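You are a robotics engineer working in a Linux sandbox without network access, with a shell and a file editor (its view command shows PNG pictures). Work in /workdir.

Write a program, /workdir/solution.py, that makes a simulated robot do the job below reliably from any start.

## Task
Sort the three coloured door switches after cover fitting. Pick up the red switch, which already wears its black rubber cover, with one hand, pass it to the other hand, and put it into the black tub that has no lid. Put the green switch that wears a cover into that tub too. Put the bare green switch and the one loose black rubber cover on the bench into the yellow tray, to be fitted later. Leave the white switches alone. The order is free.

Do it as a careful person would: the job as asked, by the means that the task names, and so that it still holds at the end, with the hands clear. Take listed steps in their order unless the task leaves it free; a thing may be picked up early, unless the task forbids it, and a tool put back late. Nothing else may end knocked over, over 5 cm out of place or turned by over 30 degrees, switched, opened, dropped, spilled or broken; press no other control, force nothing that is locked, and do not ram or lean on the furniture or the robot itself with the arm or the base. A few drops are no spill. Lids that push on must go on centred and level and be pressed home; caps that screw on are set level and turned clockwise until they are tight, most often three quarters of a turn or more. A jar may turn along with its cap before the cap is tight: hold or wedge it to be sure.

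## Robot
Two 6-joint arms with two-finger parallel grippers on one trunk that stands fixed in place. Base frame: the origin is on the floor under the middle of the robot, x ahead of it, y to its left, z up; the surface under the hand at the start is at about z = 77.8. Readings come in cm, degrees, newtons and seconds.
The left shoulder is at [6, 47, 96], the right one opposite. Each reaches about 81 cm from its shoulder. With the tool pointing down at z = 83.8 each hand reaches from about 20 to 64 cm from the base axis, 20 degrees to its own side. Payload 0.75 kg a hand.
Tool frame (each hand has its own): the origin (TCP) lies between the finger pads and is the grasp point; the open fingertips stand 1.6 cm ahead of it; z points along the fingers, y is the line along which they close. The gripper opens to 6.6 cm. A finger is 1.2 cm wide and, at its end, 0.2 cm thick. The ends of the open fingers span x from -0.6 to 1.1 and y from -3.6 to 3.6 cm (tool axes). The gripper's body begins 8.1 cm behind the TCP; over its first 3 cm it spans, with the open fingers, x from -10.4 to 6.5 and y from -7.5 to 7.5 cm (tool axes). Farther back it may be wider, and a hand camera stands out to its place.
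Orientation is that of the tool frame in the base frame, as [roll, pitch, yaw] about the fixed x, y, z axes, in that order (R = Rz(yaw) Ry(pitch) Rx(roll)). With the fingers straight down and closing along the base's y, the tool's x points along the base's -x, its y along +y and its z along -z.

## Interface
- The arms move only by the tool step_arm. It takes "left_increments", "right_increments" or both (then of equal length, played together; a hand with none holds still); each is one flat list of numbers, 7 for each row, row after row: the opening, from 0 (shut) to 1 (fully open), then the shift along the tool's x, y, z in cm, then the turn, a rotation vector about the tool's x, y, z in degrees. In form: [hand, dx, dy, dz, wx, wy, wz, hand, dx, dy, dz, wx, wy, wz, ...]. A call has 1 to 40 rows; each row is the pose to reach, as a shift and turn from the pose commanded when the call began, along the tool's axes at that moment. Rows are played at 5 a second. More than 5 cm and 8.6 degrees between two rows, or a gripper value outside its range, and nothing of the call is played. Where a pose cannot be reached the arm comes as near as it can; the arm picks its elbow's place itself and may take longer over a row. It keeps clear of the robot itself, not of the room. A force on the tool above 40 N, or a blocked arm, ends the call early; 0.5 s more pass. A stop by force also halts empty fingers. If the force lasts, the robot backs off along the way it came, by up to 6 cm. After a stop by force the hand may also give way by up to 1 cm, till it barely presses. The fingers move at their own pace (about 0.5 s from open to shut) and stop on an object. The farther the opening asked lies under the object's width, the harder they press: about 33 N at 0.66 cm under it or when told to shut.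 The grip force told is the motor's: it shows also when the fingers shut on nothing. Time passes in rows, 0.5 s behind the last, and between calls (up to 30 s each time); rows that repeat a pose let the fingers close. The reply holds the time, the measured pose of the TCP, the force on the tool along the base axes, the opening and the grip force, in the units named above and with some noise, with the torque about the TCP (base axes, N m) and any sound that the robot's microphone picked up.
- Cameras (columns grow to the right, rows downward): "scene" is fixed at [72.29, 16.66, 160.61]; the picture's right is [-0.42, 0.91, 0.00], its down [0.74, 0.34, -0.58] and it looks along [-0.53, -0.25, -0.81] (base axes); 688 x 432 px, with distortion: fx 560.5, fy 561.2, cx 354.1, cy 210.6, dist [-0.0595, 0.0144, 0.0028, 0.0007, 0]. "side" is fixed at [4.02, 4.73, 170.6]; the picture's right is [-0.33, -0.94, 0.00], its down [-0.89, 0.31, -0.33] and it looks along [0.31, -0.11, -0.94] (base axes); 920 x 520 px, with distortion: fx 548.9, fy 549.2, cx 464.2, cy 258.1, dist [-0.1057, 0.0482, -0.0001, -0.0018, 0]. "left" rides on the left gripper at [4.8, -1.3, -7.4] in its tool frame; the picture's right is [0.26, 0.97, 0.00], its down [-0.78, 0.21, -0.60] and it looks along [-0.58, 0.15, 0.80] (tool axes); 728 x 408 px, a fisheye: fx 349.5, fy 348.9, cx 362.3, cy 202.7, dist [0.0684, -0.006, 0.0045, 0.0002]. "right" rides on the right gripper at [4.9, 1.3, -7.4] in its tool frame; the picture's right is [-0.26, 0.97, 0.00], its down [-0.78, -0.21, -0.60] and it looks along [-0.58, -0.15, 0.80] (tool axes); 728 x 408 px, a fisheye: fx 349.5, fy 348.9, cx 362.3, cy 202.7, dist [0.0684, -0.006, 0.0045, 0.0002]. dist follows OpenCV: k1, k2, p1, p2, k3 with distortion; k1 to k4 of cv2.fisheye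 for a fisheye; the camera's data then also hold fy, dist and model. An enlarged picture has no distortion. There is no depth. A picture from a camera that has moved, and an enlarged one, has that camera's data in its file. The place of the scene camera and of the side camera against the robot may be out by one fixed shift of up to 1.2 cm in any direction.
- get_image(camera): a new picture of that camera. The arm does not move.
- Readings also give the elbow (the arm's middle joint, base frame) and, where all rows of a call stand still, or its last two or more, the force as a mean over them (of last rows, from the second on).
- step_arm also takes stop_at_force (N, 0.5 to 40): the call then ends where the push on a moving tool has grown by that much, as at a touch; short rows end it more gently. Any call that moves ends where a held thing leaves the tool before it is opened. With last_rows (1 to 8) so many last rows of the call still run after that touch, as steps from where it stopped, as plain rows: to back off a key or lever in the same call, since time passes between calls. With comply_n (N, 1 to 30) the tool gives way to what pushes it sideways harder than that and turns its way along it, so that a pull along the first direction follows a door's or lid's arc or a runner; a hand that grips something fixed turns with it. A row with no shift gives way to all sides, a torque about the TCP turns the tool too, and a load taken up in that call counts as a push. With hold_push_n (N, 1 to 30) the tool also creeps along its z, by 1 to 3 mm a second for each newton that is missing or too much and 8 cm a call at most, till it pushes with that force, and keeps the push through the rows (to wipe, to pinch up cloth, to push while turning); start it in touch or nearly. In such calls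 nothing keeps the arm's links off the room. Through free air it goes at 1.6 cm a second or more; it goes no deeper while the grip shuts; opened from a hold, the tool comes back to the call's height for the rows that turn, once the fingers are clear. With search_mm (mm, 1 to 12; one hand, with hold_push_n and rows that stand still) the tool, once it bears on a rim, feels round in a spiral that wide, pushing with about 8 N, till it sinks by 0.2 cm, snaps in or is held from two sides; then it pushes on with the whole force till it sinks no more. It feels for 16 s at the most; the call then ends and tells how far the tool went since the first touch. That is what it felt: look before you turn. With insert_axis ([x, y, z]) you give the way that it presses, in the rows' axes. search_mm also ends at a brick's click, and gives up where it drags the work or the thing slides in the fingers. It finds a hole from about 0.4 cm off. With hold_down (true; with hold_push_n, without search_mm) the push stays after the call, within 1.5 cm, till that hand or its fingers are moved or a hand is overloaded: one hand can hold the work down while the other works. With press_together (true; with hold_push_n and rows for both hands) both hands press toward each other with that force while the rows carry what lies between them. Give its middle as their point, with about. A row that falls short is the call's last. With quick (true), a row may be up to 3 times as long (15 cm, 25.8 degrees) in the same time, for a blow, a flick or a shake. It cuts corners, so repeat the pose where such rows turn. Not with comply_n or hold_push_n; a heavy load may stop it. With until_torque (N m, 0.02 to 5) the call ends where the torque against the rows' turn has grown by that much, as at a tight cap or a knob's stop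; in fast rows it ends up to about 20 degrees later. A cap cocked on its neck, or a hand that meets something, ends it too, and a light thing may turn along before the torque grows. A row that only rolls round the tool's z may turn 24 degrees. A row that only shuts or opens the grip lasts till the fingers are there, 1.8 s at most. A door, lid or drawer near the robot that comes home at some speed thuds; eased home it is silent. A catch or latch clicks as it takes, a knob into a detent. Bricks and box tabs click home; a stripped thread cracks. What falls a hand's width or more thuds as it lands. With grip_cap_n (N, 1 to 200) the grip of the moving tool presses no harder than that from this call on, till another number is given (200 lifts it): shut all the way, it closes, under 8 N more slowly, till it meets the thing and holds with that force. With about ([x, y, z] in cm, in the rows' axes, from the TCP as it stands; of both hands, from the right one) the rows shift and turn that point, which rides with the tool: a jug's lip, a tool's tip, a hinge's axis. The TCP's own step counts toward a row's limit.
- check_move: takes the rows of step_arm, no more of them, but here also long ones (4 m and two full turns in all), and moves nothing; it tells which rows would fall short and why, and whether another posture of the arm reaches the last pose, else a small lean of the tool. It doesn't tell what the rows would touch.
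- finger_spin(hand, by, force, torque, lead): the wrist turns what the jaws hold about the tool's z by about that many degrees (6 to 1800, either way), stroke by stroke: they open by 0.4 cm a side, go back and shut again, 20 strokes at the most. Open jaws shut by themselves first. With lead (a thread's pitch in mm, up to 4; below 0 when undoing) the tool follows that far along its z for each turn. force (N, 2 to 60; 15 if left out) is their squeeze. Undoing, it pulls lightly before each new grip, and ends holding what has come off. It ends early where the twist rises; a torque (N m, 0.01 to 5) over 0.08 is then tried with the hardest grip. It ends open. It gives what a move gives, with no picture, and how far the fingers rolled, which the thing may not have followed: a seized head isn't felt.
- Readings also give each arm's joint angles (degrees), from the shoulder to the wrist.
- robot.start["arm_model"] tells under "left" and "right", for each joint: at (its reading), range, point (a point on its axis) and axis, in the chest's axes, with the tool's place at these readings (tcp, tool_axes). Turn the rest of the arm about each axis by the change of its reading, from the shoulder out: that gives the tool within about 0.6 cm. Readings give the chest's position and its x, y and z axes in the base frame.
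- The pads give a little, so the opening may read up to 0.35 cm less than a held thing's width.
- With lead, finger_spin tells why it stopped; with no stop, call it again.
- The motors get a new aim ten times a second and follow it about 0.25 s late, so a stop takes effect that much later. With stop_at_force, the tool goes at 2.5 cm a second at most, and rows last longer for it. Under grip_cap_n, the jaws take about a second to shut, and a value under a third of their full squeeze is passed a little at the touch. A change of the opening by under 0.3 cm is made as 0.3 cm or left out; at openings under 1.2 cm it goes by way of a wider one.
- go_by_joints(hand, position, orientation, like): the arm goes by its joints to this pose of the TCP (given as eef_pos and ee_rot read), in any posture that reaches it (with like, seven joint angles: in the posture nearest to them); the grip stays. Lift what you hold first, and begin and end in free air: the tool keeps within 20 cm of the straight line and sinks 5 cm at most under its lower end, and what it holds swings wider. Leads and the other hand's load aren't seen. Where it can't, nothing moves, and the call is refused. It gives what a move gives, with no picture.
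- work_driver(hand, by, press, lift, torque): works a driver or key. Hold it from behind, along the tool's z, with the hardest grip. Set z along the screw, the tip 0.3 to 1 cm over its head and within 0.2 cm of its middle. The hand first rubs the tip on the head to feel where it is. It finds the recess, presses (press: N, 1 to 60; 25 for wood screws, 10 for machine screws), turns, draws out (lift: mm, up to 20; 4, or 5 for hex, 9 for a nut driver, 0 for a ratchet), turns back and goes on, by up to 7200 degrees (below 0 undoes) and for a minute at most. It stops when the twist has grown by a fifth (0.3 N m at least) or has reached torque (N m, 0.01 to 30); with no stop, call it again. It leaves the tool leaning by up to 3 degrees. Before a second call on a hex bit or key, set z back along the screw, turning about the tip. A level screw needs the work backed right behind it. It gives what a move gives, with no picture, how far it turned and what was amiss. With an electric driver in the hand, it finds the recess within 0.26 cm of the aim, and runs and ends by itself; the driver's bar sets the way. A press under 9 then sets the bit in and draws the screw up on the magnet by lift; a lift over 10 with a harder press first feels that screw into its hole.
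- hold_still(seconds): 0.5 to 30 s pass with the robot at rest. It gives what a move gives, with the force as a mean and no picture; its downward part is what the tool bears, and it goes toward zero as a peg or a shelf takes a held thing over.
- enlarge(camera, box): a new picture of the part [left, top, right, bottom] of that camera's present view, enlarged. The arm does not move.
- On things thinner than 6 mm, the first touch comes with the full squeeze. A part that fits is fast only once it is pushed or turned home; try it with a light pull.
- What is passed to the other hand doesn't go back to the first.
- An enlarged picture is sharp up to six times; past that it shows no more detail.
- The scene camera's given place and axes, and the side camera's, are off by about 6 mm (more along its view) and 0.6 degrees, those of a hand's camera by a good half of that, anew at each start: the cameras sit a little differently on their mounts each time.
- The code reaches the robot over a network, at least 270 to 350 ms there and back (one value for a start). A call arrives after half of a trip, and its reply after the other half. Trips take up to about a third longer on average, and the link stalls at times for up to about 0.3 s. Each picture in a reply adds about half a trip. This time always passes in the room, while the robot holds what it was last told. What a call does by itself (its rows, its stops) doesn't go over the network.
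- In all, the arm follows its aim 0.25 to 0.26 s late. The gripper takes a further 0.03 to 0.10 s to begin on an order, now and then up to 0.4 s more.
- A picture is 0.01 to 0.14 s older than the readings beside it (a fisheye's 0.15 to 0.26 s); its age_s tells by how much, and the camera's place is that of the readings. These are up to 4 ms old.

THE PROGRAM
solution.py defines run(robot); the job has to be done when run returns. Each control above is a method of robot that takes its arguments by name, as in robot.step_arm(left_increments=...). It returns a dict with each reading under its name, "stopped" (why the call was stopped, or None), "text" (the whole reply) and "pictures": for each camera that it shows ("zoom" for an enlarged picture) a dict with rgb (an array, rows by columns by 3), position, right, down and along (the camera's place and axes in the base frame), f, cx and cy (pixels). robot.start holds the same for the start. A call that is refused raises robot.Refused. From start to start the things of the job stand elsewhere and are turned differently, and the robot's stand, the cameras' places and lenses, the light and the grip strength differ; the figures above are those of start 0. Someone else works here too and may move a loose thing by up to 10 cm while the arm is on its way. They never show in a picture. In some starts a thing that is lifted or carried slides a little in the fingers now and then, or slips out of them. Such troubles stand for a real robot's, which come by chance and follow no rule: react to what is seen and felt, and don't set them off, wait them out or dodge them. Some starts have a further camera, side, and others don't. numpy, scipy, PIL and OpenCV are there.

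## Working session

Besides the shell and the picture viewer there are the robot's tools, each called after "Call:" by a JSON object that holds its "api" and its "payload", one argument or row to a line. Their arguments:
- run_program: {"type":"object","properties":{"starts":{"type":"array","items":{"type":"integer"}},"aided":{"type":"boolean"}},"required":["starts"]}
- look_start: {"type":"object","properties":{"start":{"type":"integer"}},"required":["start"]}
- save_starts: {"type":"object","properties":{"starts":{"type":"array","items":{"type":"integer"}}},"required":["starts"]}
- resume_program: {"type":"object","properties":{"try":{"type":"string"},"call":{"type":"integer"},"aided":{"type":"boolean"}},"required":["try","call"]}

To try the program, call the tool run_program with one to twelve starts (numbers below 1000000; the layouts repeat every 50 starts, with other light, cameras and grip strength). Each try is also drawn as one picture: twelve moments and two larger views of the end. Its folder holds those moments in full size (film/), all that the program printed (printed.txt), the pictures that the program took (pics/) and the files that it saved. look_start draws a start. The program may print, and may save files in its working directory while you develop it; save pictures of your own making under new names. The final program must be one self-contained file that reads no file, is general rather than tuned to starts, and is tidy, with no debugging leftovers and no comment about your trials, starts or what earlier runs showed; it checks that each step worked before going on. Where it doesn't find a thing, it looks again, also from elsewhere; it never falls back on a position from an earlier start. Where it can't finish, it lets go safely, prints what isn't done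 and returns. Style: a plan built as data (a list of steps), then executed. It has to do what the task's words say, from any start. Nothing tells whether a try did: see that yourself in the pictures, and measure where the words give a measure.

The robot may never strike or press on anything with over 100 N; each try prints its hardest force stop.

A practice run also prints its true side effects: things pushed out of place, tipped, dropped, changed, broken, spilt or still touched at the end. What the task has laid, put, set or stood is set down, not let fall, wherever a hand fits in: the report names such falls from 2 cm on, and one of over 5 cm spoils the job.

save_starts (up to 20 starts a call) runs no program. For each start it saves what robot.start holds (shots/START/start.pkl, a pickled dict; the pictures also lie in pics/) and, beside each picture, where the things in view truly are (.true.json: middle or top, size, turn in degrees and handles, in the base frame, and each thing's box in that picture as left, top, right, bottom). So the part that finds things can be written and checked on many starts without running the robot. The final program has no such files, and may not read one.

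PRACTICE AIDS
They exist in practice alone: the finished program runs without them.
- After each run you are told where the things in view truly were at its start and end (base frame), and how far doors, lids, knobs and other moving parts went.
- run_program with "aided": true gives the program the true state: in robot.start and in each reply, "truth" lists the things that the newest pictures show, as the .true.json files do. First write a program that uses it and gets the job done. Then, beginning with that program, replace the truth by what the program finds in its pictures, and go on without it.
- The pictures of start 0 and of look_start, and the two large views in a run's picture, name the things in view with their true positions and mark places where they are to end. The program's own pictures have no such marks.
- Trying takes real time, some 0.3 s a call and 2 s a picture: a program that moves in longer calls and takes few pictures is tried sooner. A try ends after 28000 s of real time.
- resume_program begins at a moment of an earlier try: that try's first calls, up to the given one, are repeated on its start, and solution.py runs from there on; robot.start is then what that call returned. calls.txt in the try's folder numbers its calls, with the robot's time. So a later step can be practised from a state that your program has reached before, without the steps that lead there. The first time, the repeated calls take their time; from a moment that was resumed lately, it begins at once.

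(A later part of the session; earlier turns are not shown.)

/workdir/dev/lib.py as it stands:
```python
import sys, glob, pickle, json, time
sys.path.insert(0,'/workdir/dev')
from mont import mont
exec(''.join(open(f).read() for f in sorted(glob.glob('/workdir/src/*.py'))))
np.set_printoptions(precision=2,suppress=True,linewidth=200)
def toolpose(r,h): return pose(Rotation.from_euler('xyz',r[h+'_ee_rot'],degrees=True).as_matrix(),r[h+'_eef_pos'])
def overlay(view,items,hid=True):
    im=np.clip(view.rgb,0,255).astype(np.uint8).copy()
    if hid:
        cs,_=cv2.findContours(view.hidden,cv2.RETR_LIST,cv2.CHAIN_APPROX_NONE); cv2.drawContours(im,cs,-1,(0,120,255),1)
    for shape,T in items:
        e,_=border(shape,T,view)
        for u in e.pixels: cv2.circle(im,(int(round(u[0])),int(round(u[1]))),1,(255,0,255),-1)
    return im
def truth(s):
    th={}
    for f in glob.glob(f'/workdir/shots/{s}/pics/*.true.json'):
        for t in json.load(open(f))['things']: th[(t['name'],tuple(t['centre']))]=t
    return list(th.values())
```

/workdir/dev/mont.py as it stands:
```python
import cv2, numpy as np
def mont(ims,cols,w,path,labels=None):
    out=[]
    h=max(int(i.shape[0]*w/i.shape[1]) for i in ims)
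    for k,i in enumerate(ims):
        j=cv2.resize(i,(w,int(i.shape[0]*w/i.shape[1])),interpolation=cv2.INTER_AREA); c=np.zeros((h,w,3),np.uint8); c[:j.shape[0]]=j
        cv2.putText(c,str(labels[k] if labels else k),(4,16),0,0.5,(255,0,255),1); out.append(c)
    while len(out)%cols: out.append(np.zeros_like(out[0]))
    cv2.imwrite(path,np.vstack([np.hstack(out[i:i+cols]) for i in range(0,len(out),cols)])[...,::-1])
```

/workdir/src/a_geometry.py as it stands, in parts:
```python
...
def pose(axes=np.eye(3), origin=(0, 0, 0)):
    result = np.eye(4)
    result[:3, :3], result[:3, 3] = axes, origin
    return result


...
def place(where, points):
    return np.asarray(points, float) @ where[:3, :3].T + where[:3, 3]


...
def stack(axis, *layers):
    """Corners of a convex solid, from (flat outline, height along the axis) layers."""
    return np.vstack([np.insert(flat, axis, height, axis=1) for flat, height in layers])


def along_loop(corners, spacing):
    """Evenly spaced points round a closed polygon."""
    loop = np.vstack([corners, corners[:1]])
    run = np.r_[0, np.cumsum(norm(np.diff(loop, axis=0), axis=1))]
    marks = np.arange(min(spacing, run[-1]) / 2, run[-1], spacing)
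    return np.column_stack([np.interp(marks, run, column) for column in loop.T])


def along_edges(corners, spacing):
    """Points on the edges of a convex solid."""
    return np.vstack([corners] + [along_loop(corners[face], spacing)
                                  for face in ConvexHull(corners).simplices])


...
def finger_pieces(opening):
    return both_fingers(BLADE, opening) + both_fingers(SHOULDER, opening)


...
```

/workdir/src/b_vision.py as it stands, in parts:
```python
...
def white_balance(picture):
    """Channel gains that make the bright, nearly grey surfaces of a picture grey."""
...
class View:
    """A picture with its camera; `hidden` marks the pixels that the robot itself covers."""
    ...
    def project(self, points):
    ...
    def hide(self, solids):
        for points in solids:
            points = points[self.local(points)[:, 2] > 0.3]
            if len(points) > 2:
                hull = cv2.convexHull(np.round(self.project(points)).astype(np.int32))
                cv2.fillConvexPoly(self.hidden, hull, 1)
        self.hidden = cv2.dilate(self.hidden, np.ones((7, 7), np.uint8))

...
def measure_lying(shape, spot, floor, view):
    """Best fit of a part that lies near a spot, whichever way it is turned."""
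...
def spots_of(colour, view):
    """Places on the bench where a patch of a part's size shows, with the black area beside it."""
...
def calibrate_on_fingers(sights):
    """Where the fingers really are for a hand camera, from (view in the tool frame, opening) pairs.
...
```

View /workdir/view/a.png

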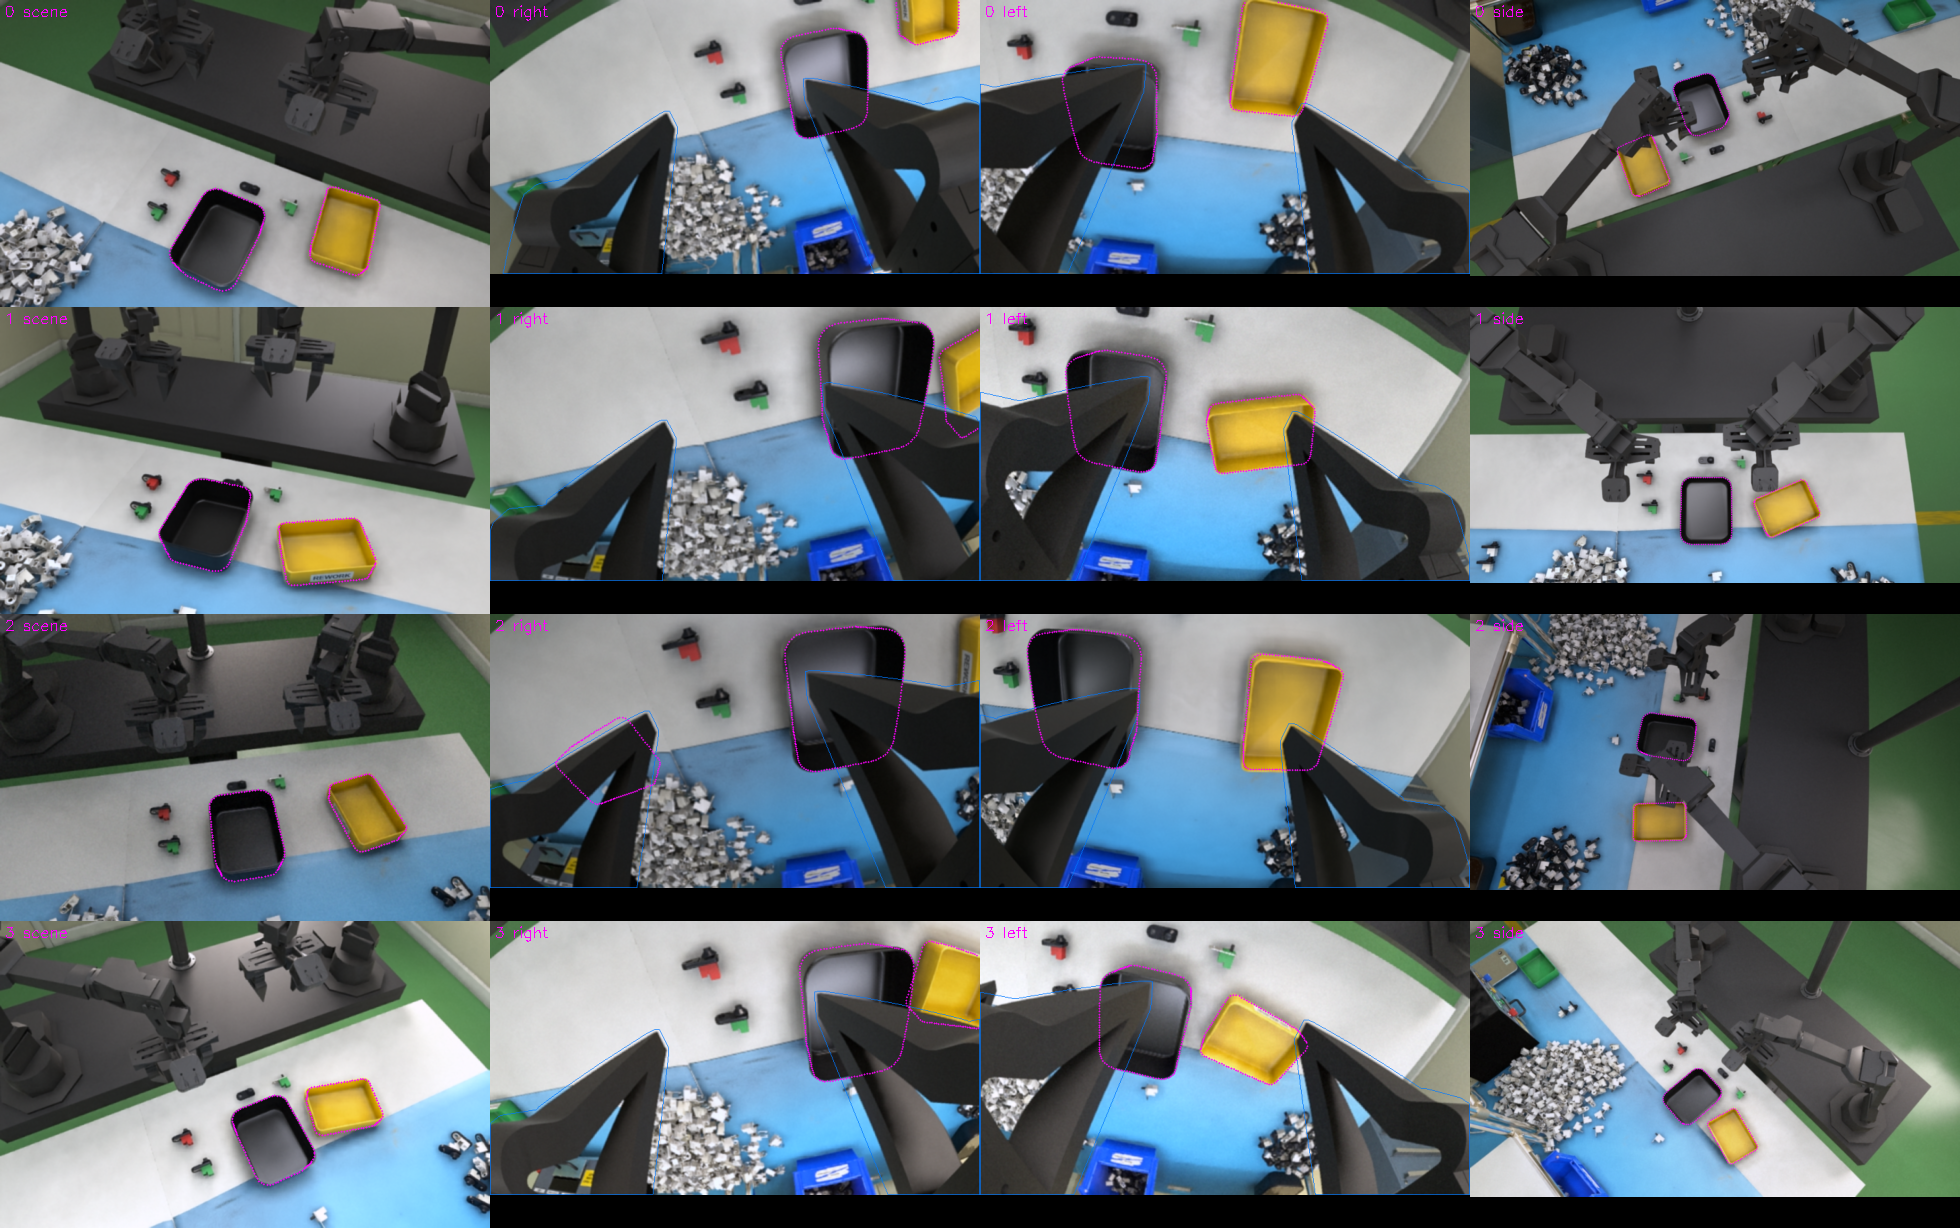

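```bash
cd /workdir && cat > dev/t4.py <<'E'
from lib import *
ims=[];lab=[]
t0=time.time()
NAME={'zoom_red':'red switch','zoom_bare':'bare green switch','zoom_cover':'loose cover'}
SP={'zoom_red':(35.5,-23.4,78.9),'zoom_bare':(30.8,5.6,78.7),'zoom_cover':(30,-4.4,78.7)}
log=pickle.load(open('runs/005_start0/log.pkl','rb'))
st=log[0][1]; E={}
for h in ('left','right'):
    p=st['pictures'][h]; T=toolpose(st,h); v=View(p,white_balance(p)); v.pose=inv(T)@v.pose
    W,q=calibrate_on_fingers([(v,6.6)]); E[h]=(inv(v.pose)@inv(W)@v.pose,white_balance(p))
for i,(t,r) in enumerate(log):
    if 'left_eef_pos' in r: last=r
    if t in NAME:
        h=log[i-1][0][4:]; p=r['pictures']['zoom']; T=toolpose(last,h)
        v=View(p,E[h][1],E[h][0]); v.hide([place(T,along_edges(x,0.5)) for x in finger_pieces(last[h+'_gripper_width'])])
        sh=PARTS[NAME[t]]; t1=time.time()
        f=measure_lying(sh,np.array(SP[t]),BENCH_Z,v)
        print(t,place(f.pose,sh.centre),f.pose[:3,0],f.pose[:3,1],f'{f.score:.2f} {f.seen:.2f}',f'{time.time()-t1:.1f}s')
        ims.append(overlay(v,[(sh,f.pose)])); lab.append(t)
mont(ims[:16],4,490,'view/a.png',lab)
E
python3 dev/t4.py
```

```text
zoom_red [ 35.48 -23.65  78.7 ] [-0.03  1.   -0.02] [-1.   -0.02  0.02] 0.90 0.98 0.9s
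zoom_red [ 35.67 -23.68  78.71] [-0.03  1.   -0.03] [-1.   -0.03 -0.  ] 0.93 0.99 0.9s
zoom_red [ 35.4  -23.48  78.68] [-0.03  1.   -0.04] [-1.   -0.03 -0.02] 0.86 1.00 0.9s
zoom_red [ 35.52 -23.59  78.58] [-0.02  1.   -0.04] [-1.   -0.02 -0.03] 0.80 1.00 0.9s
zoom_red [ 35.49 -23.63  78.61] [-0.02  1.   -0.04] [-1.   -0.02 -0.02] 0.82 1.00 0.9s
zoom_red [ 35.59 -23.73  78.69] [-0.03  1.   -0.04] [-1.   -0.03 -0.02] 0.90 1.00 0.9s
zoom_bare [30.53  4.44 78.63] [-0.06  1.   -0.02] [-1.   -0.06  0.06] 0.87 1.00 0.9s
zoom_cover [29.74 -5.68 78.93] [-0.06  1.   -0.04] [0.01 0.04 1.  ] 0.96 1.00 0.4s
zoom_bare [30.36  4.42 78.56] [-0.05  1.   -0.02] [-1.   -0.05  0.05] 0.78 1.00 0.9s
zoom_cover [29.58 -5.72 78.68] [-0.05  1.   -0.04] [-0.03  0.04  1.  ] 0.97 1.00 0.4s
zoom_bare [30.78  4.8  79.02] [-0.07  1.   -0.05] [-0.99 -0.06  0.11] 0.95 1.00 0.8s
zoom_cover [29.95 -5.5  79.37] [-0.05  1.    0.01] [ 0.01 -0.    1.  ] 0.77 1.00 0.4s
zoom_bare [30.67  4.26 78.65] [-0.06  1.   -0.03] [-1.   -0.05  0.06] 0.81 1.00 0.8s
zoom_cover [29.86 -5.95 78.92] [-0.06  1.    0.02] [-0.01 -0.02  1.  ] 0.96 1.00 0.4s
zoom_bare [30.74  4.77 78.32] [-0.08  1.    0.04] [-1.   -0.08  0.03] 0.94 1.00 0.8s
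zoom_cover [29.9  -5.64 78.78] [-0.06  1.    0.04] [ 0.04 -0.04  1.  ] 0.65 1.00 0.4s
```

View /workdir/view/a.png

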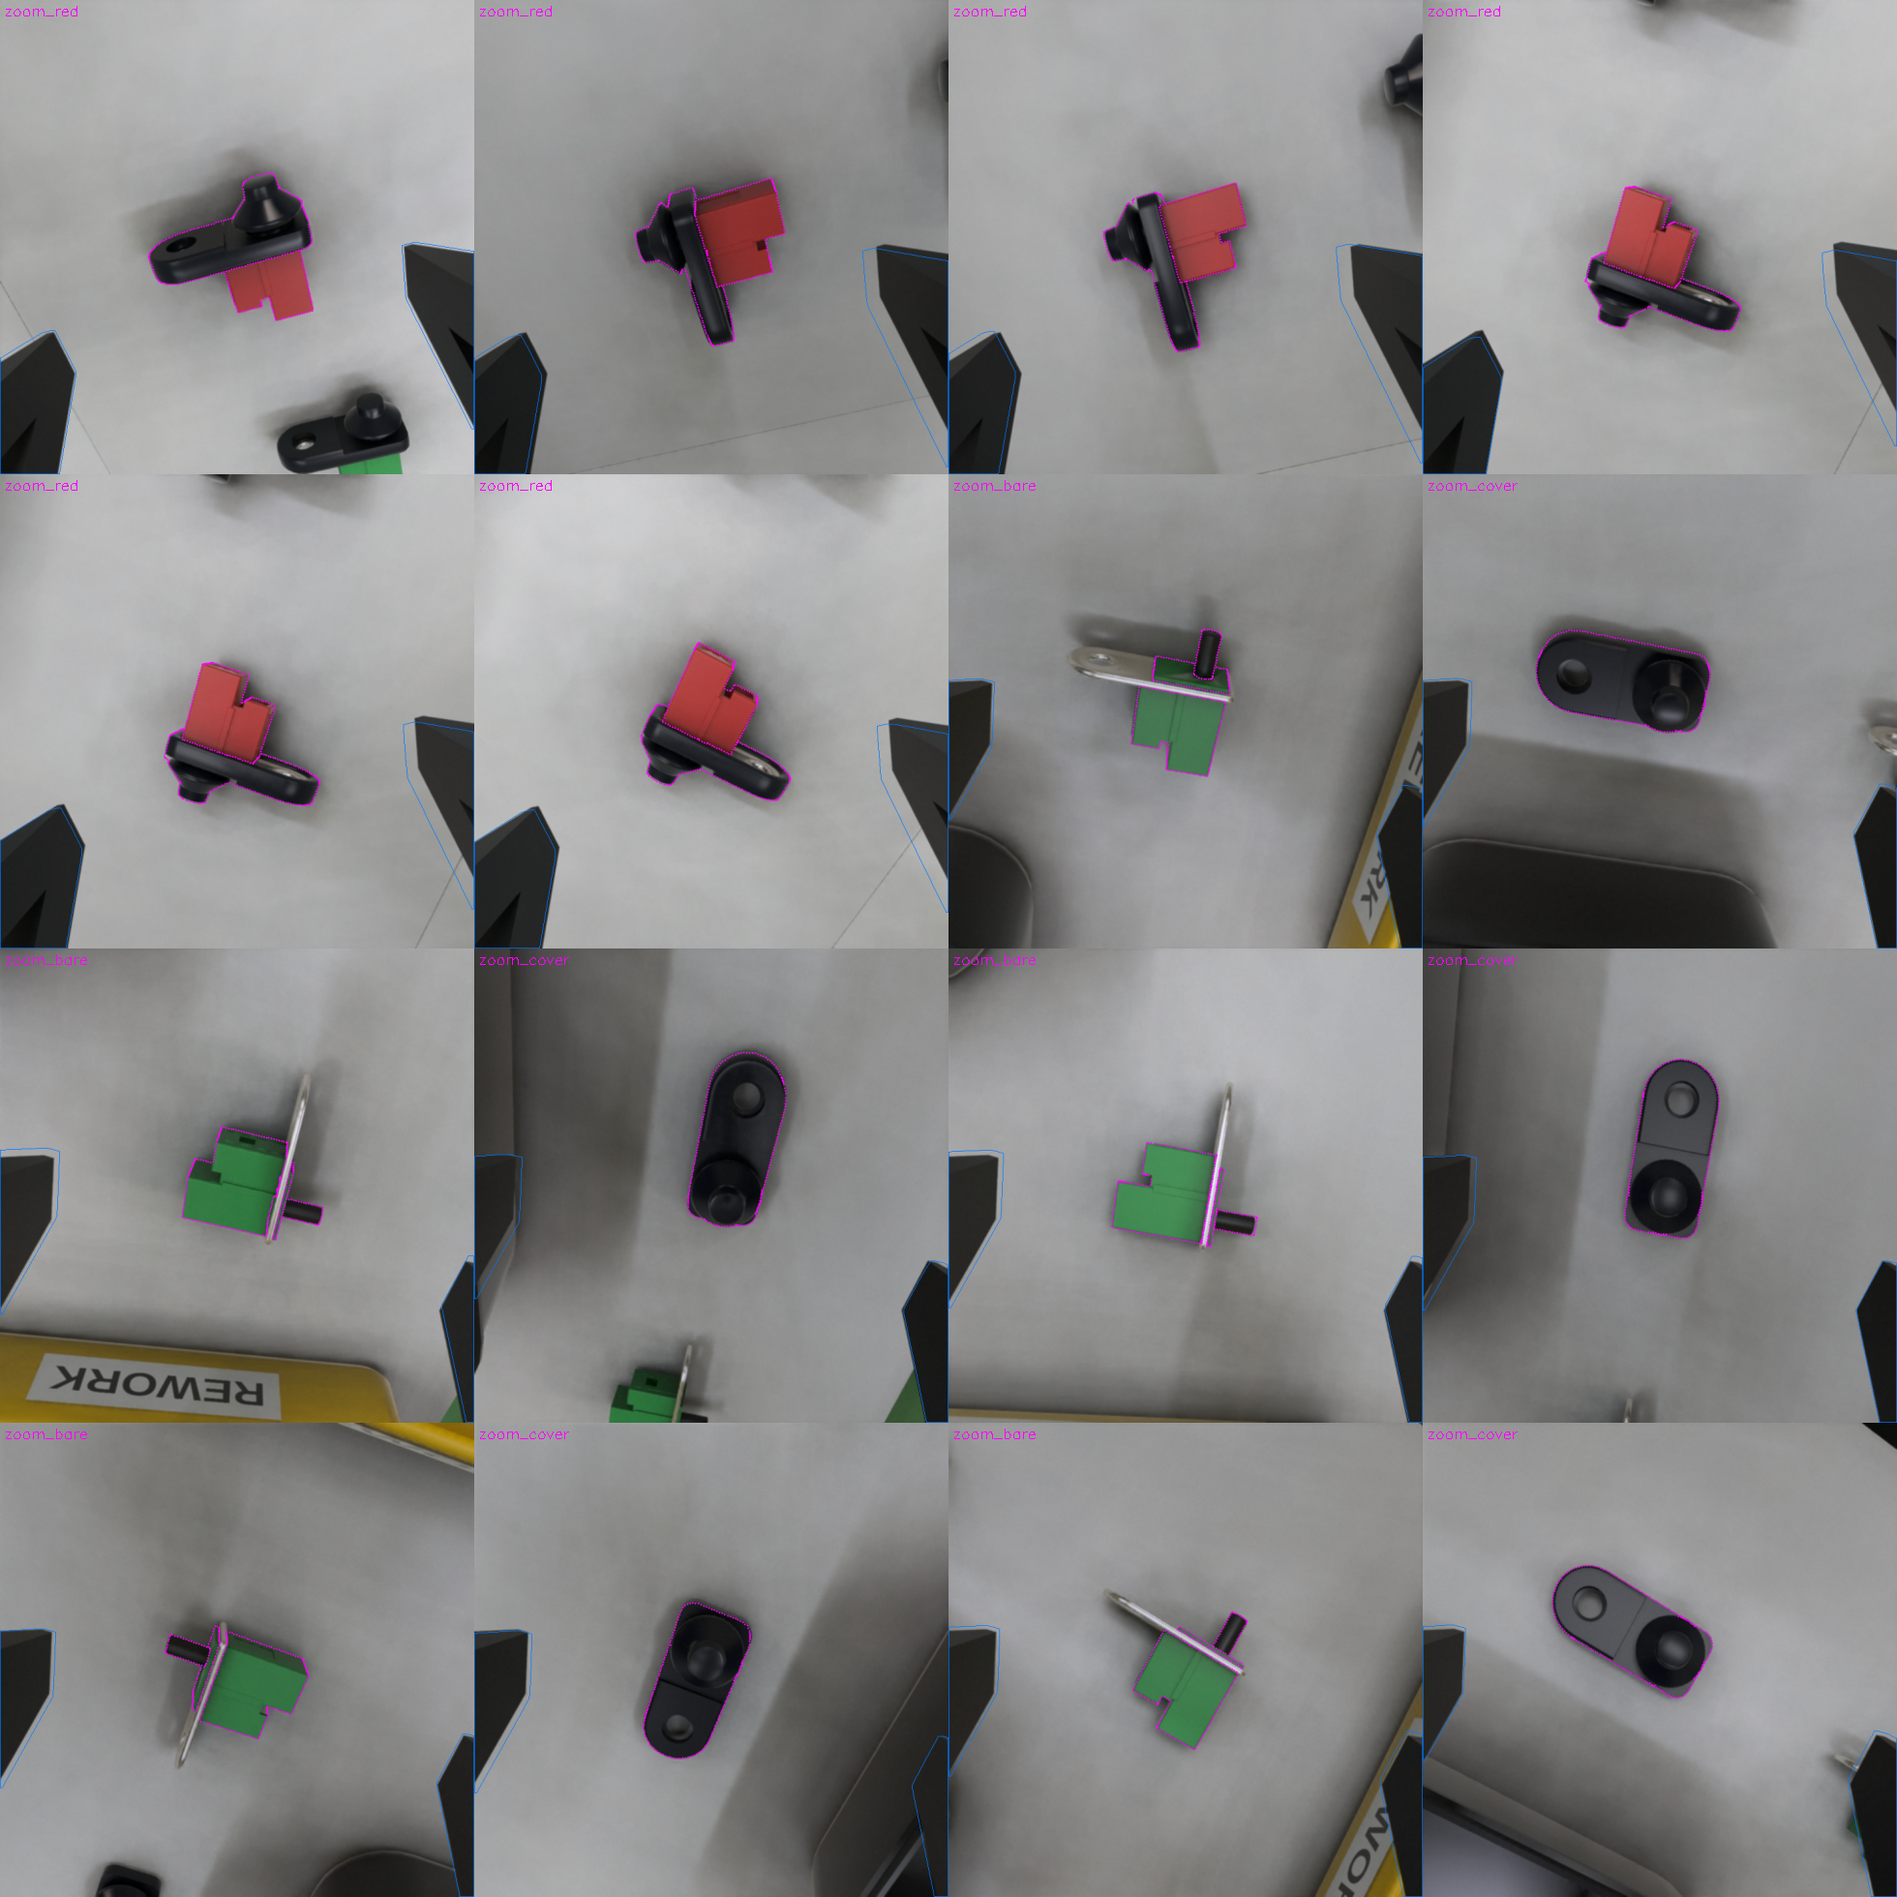

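```bash
cd /workdir && cat > dev/t5.py <<'E'
from lib import *
import collections
stat=collections.defaultdict(list)
for s in range(40):
    st=pickle.load(open(f'shots/{s}/start.pkl','rb')); th=truth(s)
    greens=[t for t in th if t['name']=='green master switch']
    tr={'red':[t for t in th if t['name']=='red master switch'][0]['centre'],'cg':[t for t in greens if t['tilt']>87][0]['centre'],'bg':[t for t in greens if t['tilt']<=87][0]['centre'],
        'cover':[t for t in th if t['name']=='rubber cover' and t['tilt']<10][0]['centre']}
    for cam,p in st['pictures'].items():
        v=View(p,white_balance(p))
        if cam in('left','right'):
            T=toolpose(st,cam); v.pose=inv(T)@v.pose
            W,q=calibrate_on_fingers([(v,6.6)]); v.pose=T@inv(W)@v.pose
            v.hide([place(T,along_edges(x,0.5)) for x in finger_pieces(6.6)])
        got=set()
        for col,keys in (('red',['red']),('green',['cg','bg']),('black',['cover'])):
            for spot,bl in spots_of(col,v):
                k=min(keys,key=lambda k:norm(spot[:2]-tr[k][:2])); d=norm(spot[:2]-tr[k][:2])
                if d<4: stat[cam,k].append((d,bl)); got.add(k)
                else: stat[cam,'false '+col].append((d,bl)); print('false',s,cam,col,spot,round(bl,1))
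        stat[cam,'n'].append((0,0))
        if cam=='scene' and len(got)<4: print(s,'scene misses',set(tr)-got)
for k in sorted(stat): a=np.array(stat[k]); print(k,len(a),a.mean(0),a.min(0),a.max(0))
E
python3 dev/t5.py
```

```text
false 0 scene black [ 62.81 -44.89  78.8 ] 2.8
false 0 scene black [ 61.26 -34.5   78.8 ] 4.9
false 0 scene black [ 62.48 -39.6   78.8 ] 2.0
false 0 right black [ 61.33 -32.17  78.8 ] 2.8
1 scene misses {'cover'}
false 1 right black [54.75  0.43 78.8 ] 0.6
false 1 right black [ 61.17 -22.28  78.8 ] 4.0
false 1 right black [ 63.73 -29.86  78.8 ] 2.9
false 1 side black [ 62.04 -33.03  78.8 ] 2.2
false 2 scene black [63.29 46.23 78.8 ] 0.7
false 2 right black [45.33 31.87 78.8 ] 2.5
false 2 right black [ 60.65 -22.82  78.8 ] 3.7
false 2 left black [57.43 10.95 78.8 ] 0.4
false 2 side black [ 61.74 -39.28  78.8 ] 2.0
false 2 side black [ 62.81 -23.71  78.8 ] 7.1
false 2 side black [63.71 48.8  78.8 ] 0.7
false 3 left black [ 44.51 -37.82  78.8 ] 0.2
false 3 left black [ 41.84 -17.1   78.8 ] 0.2
false 3 side black [ 62.44 -30.14  78.8 ] 2.8
false 4 scene black [ 61.71 -36.47  78.8 ] 3.3
false 4 scene black [ 59.66 -31.57  78.8 ] 2.6
false 4 scene black [63.54 39.72 78.8 ] 0.6
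false 4 right black [ 62.97 -33.93  78.8 ] 3.4
false 4 side black [63.77 36.75 78.8 ] 0.4
false 4 side black [ 58.85 -39.77  78.8 ] 0.4
false 5 right green [ 54.37 -16.96  78.8 ] 5.7
false 5 left red [ 46.05 -16.15  78.8 ] 8.0
false 5 left black [ 52.38 -13.12  78.8 ] 0.5
false 6 scene black [ 62.9  -34.83  78.8 ] 1.8
false 6 scene black [ 61.64 -29.4   78.8 ] 4.9
false 6 right black [37.51 20.1  78.8 ] 2.6
false 6 right black [ 59.68 -30.61  78.8 ] 5.1
false 6 right black [ 62.13 -37.66  78.8 ] 2.2
false 6 left black [62.2  38.37 78.8 ] 0.6
false 6 side black [ 61.72 -28.67  78.8 ] 4.0
false 6 side black [ 60.18 -37.15  78.8 ] 0.7
false 7 scene black [ 61.72 -30.97  78.8 ] 2.4
7 scene misses {'cover'}
false 7 right black [ 60.75 -29.35  78.8 ] 3.5
false 8 scene black [ 60.76 -37.12  78.8 ] 1.7
false 8 right black [ 61.   -25.04  78.8 ] 3.1
false 8 side black [62.14 48.53 78.8 ] 1.1
false 8 side black [63.81 44.03 78.8 ] 0.4
false 8 side black [ 59.08 -32.02  78.8 ] 1.2
false 9 scene black [63.65 39.56 78.8 ] 1.3
false 9 right black [54.3  -3.95 78.8 ] 0.2
false 9 right black [ 58.95 -26.34  78.8 ] 2.6
false 9 right black [ 61.66 -33.2   78.8 ] 1.5
false 9 side black [63.53 44.41 78.8 ] 0.9
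false 9 side black [ 58.99 -37.17  78.8 ] 2.4
10 scene misses {'cover'}
false 10 right black [ 62.63 -32.43  78.8 ] 2.1
false 10 side black [ 60.89 -31.19  78.8 ] 1.1
false 11 right black [ 59.65 -26.73  78.8 ] 2.8
false 11 right black [ 62.76 -34.54  78.8 ] 2.8
false 11 side black [ 60.69 -38.08  78.8 ] 1.1
false 11 side black [ 62.93 -29.29  78.8 ] 3.3
false 12 scene black [63.28 41.23 78.8 ] 0.8
12 scene misses {'cover'}
false 12 left red [ 36.81 -11.93  78.8 ] 6.7
false 12 left green [33.73 14.93 78.8 ] 0.9
false 12 left green [ 45.7  -10.96  78.8 ] 6.0
false 12 left black [31.74  4.94 78.8 ] 0.2
false 12 side black [63.   44.34 78.8 ] 0.6
false 12 side black [ 60.11 -37.23  78.8 ] 1.1
false 12 side black [ 63.58 -33.95  78.8 ] 2.6
false 14 right green [35.3   6.19 78.8 ] 2.4
false 14 side black [63.61 39.56 78.8 ] 1.1
false 14 side black [ 60.25 -41.93  78.8 ] 0.7
false 15 right black [ 59.97 -34.98  78.8 ] 1.3
false 15 left black [62.32 44.34 78.8 ] 0.8
false 15 left black [63.92 39.73 78.8 ] 0.3
false 15 side black [ 61.01 -37.05  78.8 ] 1.9
false 16 scene black [ 62.41 -36.47  78.8 ] 3.8
false 16 scene black [ 61.83 -30.64  78.8 ] 2.4
false 16 left black [61.99 43.5  78.8 ] 0.6
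false 16 side black [ 62.11 -38.36  78.8 ] 2.7
false 16 side black [ 62.72 -22.98  78.8 ] 5.7
false 16 side black [63.84 49.16 78.8 ] 0.7
17 scene misses {'cover'}
false 17 right green [32.53 10.35 78.8 ] 0.1
false 17 right black [ 60.57 -31.33  78.8 ] 3.3
false 17 side black [ 62.85 -33.07  78.8 ] 2.4
false 18 scene black [42.32 12.53 78.8 ] 2.4
18 scene misses {'cover'}
false 18 right black [ 60.74 -43.45  78.8 ] 2.4
false 18 right black [ 63.17 -33.59  78.8 ] 4.1
false 18 left black [57.56 -0.72 78.8 ] 0.4
false 18 side black [63.81 38.02 78.8 ] 0.5
false 19 scene black [63.79 44.46 78.8 ] 2.1
19 scene misses {'cover'}
false 19 right black [ 63.23 -33.14  78.8 ] 3.4
false 19 side black [ 62.56 -28.47  78.8 ] 4.2
false 20 scene black [ 59.22 -24.5   78.8 ] 2.2
false 20 scene black [63.88 45.38 78.8 ] 0.4
20 scene misses {'cover'}
false 20 right black [ 63.71 -22.    78.8 ] 5.1
false 20 side black [62.81 48.55 78.8 ] 0.4
false 20 side black [ 61.53 -21.66  78.8 ] 1.6
false 20 side black [ 60.33 -32.76  78.8 ] 1.0
false 20 side black [ 62.08 -25.56  78.8 ] 3.5
false 20 side black [ 63.72 -29.51  78.8 ] 1.8
false 21 right black [ 61.29 -35.66  78.8 ] 1.3
false 21 side black [ 61.71 -30.38  78.8 ] 3.5
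22 scene misses {'cover'}
false 22 side black [ 62.3  -28.49  78.8 ] 5.1
23 scene misses {'cover'}
false 23 right green [ 49.42 -15.19  78.8 ] 5.4
false 23 right black [40.56 -4.8  78.8 ] 1.3
false 23 side black [ 60.52 -37.87  78.8 ] 1.6
false 23 side black [ 62.26 -28.29  78.8 ] 3.1
24 scene misses {'cover'}
false 24 right black [ 60.34 -25.67  78.8 ] 4.8
false 24 side black [ 60.54 -39.9   78.8 ] 2.3
false 24 side black [ 61.5  -29.42  78.8 ] 3.2
false 25 right black [ 62.61 -28.77  78.8 ] 2.8
false 25 side black [61.9  44.86 78.8 ] 0.8
false 25 side black [63.71 40.4  78.8 ] 0.4
false 25 side black [ 61.22 -26.6   78.8 ] 3.8
false 25 side black [ 59.59 -36.02  78.8 ] 1.2
false 25 side black [ 62.83 -32.63  78.8 ] 1.5
false 26 scene black [63.81 35.85 78.8 ] 1.7
26 scene misses {'cover'}
false 26 side black [61.87 38.86 78.8 ] 0.5
false 26 side black [63.75 34.41 78.8 ] 0.4
false 26 side black [ 59.33 -42.87  78.8 ] 1.6
27 scene misses {'cover'}
false 27 right black [ 63.27 -38.71  78.8 ] 1.7
false 27 left black [ 49.5  -19.98  78.8 ] 0.3
false 27 side green [25.57 15.56 78.8 ] 11.9
false 28 right green [ 49.04 -20.38  78.8 ] 5.6
false 28 left black [63.54 35.49 78.8 ] 0.5
false 28 side black [ 60.33 -42.22  78.8 ] 2.2
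false 28 side black [ 63.82 -39.11  78.8 ] 2.1
false 29 scene black [ 60.48 -37.16  78.8 ] 1.6
29 scene misses {'cover'}
false 29 side black [ 62.73 -32.71  78.8 ] 1.8
false 30 scene black [61.79 39.08 78.8 ] 2.7
false 30 scene black [63.31 34.58 78.8 ] 0.4
false 30 side black [ 63.25 -34.29  78.8 ] 3.5
false 31 scene black [ 62.25 -40.76  78.8 ] 2.1
false 31 scene black [ 61.31 -34.02  78.8 ] 3.7
31 scene misses {'cover'}
false 31 right black [ 62.69 -38.12  78.8 ] 2.2
false 31 side black [ 62.52 -27.9   78.8 ] 4.9
false 31 side black [63.37 43.28 78.8 ] 1.1
false 32 scene black [ 63.24 -41.55  78.8 ] 2.1
false 32 scene black [ 61.73 -27.77  78.8 ] 3.3
false 32 right black [ 60.38 -28.66  78.8 ] 3.3
false 32 left red [36.73 -9.45 78.8 ] 0.2
false 33 scene black [62.03 40.26 78.8 ] 1.7
false 33 scene black [63.55 35.38 78.8 ] 0.6
false 33 right black [42.21 34.63 78.8 ] 0.2
false 33 side black [ 63.69 -31.45  78.8 ] 4.4
false 34 scene black [ 60.75 -26.45  78.8 ] 1.8
34 scene misses {'cover'}
false 34 right black [ 61.47 -22.78  78.8 ] 2.1
false 34 left black [ 58.95 -37.66  78.8 ] 1.0
false 34 side black [ 60.44 -32.2   78.8 ] 1.8
false 34 side black [63.26 49.1  78.8 ] 0.7
false 35 scene black [ 62.15 -35.23  78.8 ] 1.3
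false 35 scene black [ 60.69 -29.54  78.8 ] 2.9
false 35 left red [ 41.08 -21.62  78.8 ] 8.5
false 35 left green [ 50.18 -18.5   78.8 ] 6.9
false 35 left black [58.26  5.9  78.8 ] 0.1
false 35 side black [ 61.95 -27.27  78.8 ] 4.0
false 35 side black [ 60.03 -36.1   78.8 ] 0.9
false 36 scene black [63.54 44.4  78.8 ] 1.8
36 scene misses {'cover'}
false 36 side black [ 61.37 -37.71  78.8 ] 1.7
false 36 side black [ 63.44 -28.44  78.8 ] 5.5
false 37 right black [41.91 29.53 78.8 ] 2.0
false 37 right black [ 61.74 -25.71  78.8 ] 3.8
false 38 scene black [ 63.86 -30.37  78.8 ] 2.4
38 scene misses {'cover'}
false 38 right black [60.39 -3.19 78.8 ] 0.3
false 39 scene black [ 63.94 -32.17  78.8 ] 1.7
('left', 'bg') 32 [1.41 0.87] [0.2 0. ] [3.06 1.84]
('left', 'cg') 28 [2.04 6.81] [0.29 6.07] [3.92 7.69]
('left', 'cover') 18 [1.47 0.22] [0.28 0.1 ] [3.57 0.35]
('left', 'false black') 14 [36.32  0.42] [4.68 0.15] [54.39  0.97]
('left', 'false green') 3 [5.33 4.59] [5.01 0.9 ] [5.5  6.91]
('left', 'false red') 4 [5.47 5.84] [4.  0.2] [6.51 8.5 ]
('left', 'n') 40 [0. 0.] [0 0] [0 0]
('left', 'red') 31 [2.14 6.75] [0.65 0.02] [3.99 9.64]
('right', 'bg') 15 [1.57 1.63] [0.41 0.66] [3.29 3.71]
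('right', 'cg') 37 [1.85 5.64] [0.51 5.36] [3.74 5.93]
('right', 'cover') 17 [1.48 0.2 ] [0.3  0.11] [3.38 0.28]
('right', 'false black') 36 [40.69  2.6 ] [11.86  0.17] [50.67  5.11]
('right', 'false green') 5 [4.39 3.84] [4.07 0.14] [4.93 5.72]
('right', 'n') 40 [0. 0.] [0 0] [0 0]
('right', 'red') 40 [1.82 5.76] [0.28 0.02] [3.69 6.47]
('scene', 'bg') 40 [1.19 2.17] [0.05 0.63] [2.85 7.32]
('scene', 'cg') 40 [1.15 6.31] [0.28 4.85] [2.68 9.98]
('scene', 'cover') 22 [0.89 1.61] [0.11 0.19] [1.83 6.5 ]
('scene', 'false black') 35 [48.51  2.13] [20.94  0.39] [57.69  4.92]
('scene', 'n') 40 [0. 0.] [0 0] [0 0]
('scene', 'red') 40 [1.21 5.62] [0.39 4.26] [2.85 8.39]
('side', 'bg') 38 [1.18 1.8 ] [0.34 0.36] [3.24 9.64]
('side', 'cg') 40 [1.09 5.24] [0.11 4.35] [3.19 8.83]
('side', 'cover') 35 [0.86 0.63] [0.13 0.11] [2.35 3.78]
('side', 'false black') 61 [48.44  2.09] [41.41  0.37] [55.34  7.13]
('side', 'false green') 1 [11.73 11.88] [11.73 11.88] [11.73 11.88]
('side', 'n') 40 [0. 0.] [0 0] [0 0]
('side', 'red') 39 [1.1  6.28] [0.29 3.86] [ 3.21 12.73]
```

```bash
cd /workdir && cat > dev/t6.py <<'E'
from lib import *
ims=[];lab=[]
for s,cam in ((1,'scene'),(1,'side'),(2,'side'),(0,'scene'),(3,'scene'),(5,'scene')):
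    st=pickle.load(open(f'shots/{s}/start.pkl','rb')); p=st['pictures'][cam]; v=View(p,np.ones(3))
    im=np.clip(p['rgb']*1.5,0,255).astype(np.uint8)
    for z,c in ((83.3,(255,0,255)),(91,(0,255,255))):
        for u in v.project(stack(2,(along_loop(np.array([(18,-62),(18,62),(-18,62),(-18,-62.)]),2),z))): cv2.circle(im,tuple(int(x) for x in u),1,c,-1)
    for u in v.project([(24.5,y,BENCH_Z) for y in range(-60,60,2)]): cv2.circle(im,tuple(int(x) for x in u),1,(255,0,0),-1)
    ims.append(im); lab.append(f'{s} {cam}')
mont(ims,2,900,'view/a.png',lab)
E
python3 dev/t6.py; python3 dev/t3.py 8 40 > /tmp/t3.txt; grep scene /tmp/t3.txt; python3 dev/t6.py
```

```text
8 scene  | tub d [ 0.44 -1.53] z 0.1 yaw -2 sc 0.93 seen 1.00 | tray d [ 0.53 -1.12] z 0.1 yaw -0 sc 0.86 seen 1.00
9 scene  | tub d [-0.93 -0.35] z -0.0 yaw 1 sc 0.93 seen 0.99 | tray d [-1.07 -0.24] z -0.1 yaw 0 sc 0.91 seen 1.00
10 scene  | tub d [0.51 0.81] z 0.1 yaw 1 sc 0.95 seen 1.00 | tray d [0.51 1.05] z 0.1 yaw 0 sc 0.89 seen 1.00
11 scene  | tub d [ 0.22 -0.51] z 0.0 yaw 1 sc 0.91 seen 1.00 | tray d [ 0.35 -0.41] z 0.0 yaw -1 sc 0.85 seen 1.00
12 scene  | tub d [-1.5  1.1] z 0.1 yaw 0 sc 0.96 seen 1.00 | tray d [-1.71  1.43] z -0.0 yaw 0 sc 0.87 seen 1.00
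13 scene  | tub d [0.13 0.51] z 0.2 yaw 2 sc 0.71 seen 0.99 | tray d [-0.08  0.98] z 0.1 yaw 1 sc 0.85 seen 1.00
14 scene  | tub d [ 0.06 -1.03] z 0.1 yaw -0 sc 0.87 seen 1.00 | tray d [-0.04 -0.78] z 0.1 yaw 1 sc 0.82 seen 0.95
15 scene  | tub d [ 0.39 -0.29] z 0.2 yaw 0 sc 0.92 seen 1.00 | tray d [ 0.27 -0.03] z 0.1 yaw 0 sc 0.90 seen 1.00
16 scene  | tub d [-1.04 -0.42] z 0.3 yaw 1 sc 0.82 seen 1.00 | tray d [-1.37 -0.15] z 0.1 yaw -0 sc 0.62 seen 1.00
17 scene  | tub d [ 0.55 -0.15] z 0.4 yaw 0 sc 0.78 seen 0.99 | tray d [0.68 0.17] z 0.2 yaw -1 sc 0.84 seen 1.00
18 scene  | tub d [ 0.15 -0.37] z 0.2 yaw 1 sc 0.95 seen 1.00 | tray d [-0.38 -0.1 ] z 0.0 yaw 1 sc 0.74 seen 1.00
19 scene  | tub d [ 0.06 -0.46] z 0.2 yaw 0 sc 0.87 seen 1.00 | tray d [ 0.01 -0.15] z 0.1 yaw -0 sc 0.87 seen 1.00
20 scene  | tub d [-1.25  0.66] z -0.0 yaw -1 sc 1.00 seen 1.00 | tray d [-1.17  0.9 ] z -0.0 yaw -0 sc 0.82 seen 1.00
21 scene  | tub d [-0.6  -0.61] z -0.1 yaw 1 sc 0.88 seen 0.92 | tray d [-0.51 -1.01] z -0.1 yaw -0 sc 0.63 seen 1.00
22 scene  | tub d [-0.31 -0.71] z 0.0 yaw -1 sc 0.90 seen 0.99 | tray d [-0.19 -0.39] z 0.2 yaw 1 sc 0.89 seen 1.00
23 scene  | tub d [-0.43 -1.08] z 0.2 yaw 1 sc 0.92 seen 1.00 | tray d [-0.91 -0.97] z -0.1 yaw 0 sc 0.89 seen 1.00
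24 scene  | tub d [-0.78 -0.47] z 0.2 yaw 1 sc 0.87 seen 1.00 | tray d [-1.08 -0.26] z 0.1 yaw 0 sc 0.72 seen 1.00
25 scene  | tub d [-0.51 -0.18] z -0.0 yaw 1 sc 0.84 seen 0.90 | tray d [-0.74 -0.24] z -0.1 yaw 1 sc 0.89 seen 1.00
26 scene  | tub d [-0.74 -0.17] z -0.0 yaw 1 sc 0.94 seen 0.80 | tray d [-1.06  0.12] z -0.1 yaw -0 sc 0.93 seen 1.00
27 scene  | tub d [-0.13 -1.11] z 0.1 yaw -1 sc 0.88 seen 1.00 | tray d [ 0.12 -0.68] z 0.1 yaw -1 sc 0.91 seen 0.92
28 scene  | tub d [-0.35 -0.19] z 0.0 yaw -0 sc 0.93 seen 0.86 | tray d [-0.33 -0.15] z -0.1 yaw -1 sc 0.82 seen 1.00
29 scene  | tub d [-0.39 -1.07] z 0.2 yaw -0 sc 0.77 seen 0.98 | tray d [-0.84 -0.8 ] z 0.1 yaw 0 sc 0.87 seen 1.00
30 scene  | tub d [-1.28  0.12] z -0.1 yaw 1 sc 0.93 seen 0.76 | tray d [-1.37 -0.16] z -0.1 yaw 1 sc 0.66 seen 1.00
31 scene  | tub d [ 0.11 -1.66] z 0.1 yaw -1 sc 0.86 seen 1.00 | tray d [ 0.39 -1.22] z 0.1 yaw -2 sc 0.92 seen 0.82
32 scene  | tub d [-0.18 -0.74] z 0.1 yaw -1 sc 0.76 seen 1.00 | tray d [-0.01 -0.12] z 0.2 yaw -0 sc 0.80 seen 0.79
33 scene  | tub d [-0.94 -0.45] z 0.0 yaw 2 sc 0.80 seen 1.00 | tray d [-1.4   0.08] z 0.0 yaw 1 sc 0.67 seen 1.00
34 scene  | tub d [ 0.19 -0.07] z -0.1 yaw -1 sc 0.97 seen 0.96 | tray d [0.39 0.07] z -0.0 yaw -0 sc 0.85 seen 1.00
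35 scene  | tub d [-1.12  0.19] z 0.1 yaw -0 sc 0.67 seen 1.00 | tray d [-1.13  0.49] z 0.2 yaw -0 sc 0.87 seen 1.00
36 scene  | tub d [ 0.02 -0.03] z 0.0 yaw 0 sc 1.00 seen 1.00 | tray d [-0.08 -0.04] z -0.0 yaw 0 sc 0.97 seen 1.00
37 scene  | tub d [ 0.66 -0.48] z 0.2 yaw 2 sc 0.91 seen 1.00 | tray d [ 0.27 -0.12] z 0.1 yaw 1 sc 0.82 seen 1.00
38 scene  | tub d [-1.37 -0.07] z 0.0 yaw -0 sc 1.00 seen 0.99 | tray d [-1.17  0.13] z -0.0 yaw 0 sc 0.97 seen 1.00
39 scene  | tub d [ 0.43 -1.27] z 0.0 yaw 0 sc 0.99 seen 1.00 | tray d [ 0.31 -1.31] z 0.0 yaw 1 sc 0.98 seen 0.88
```

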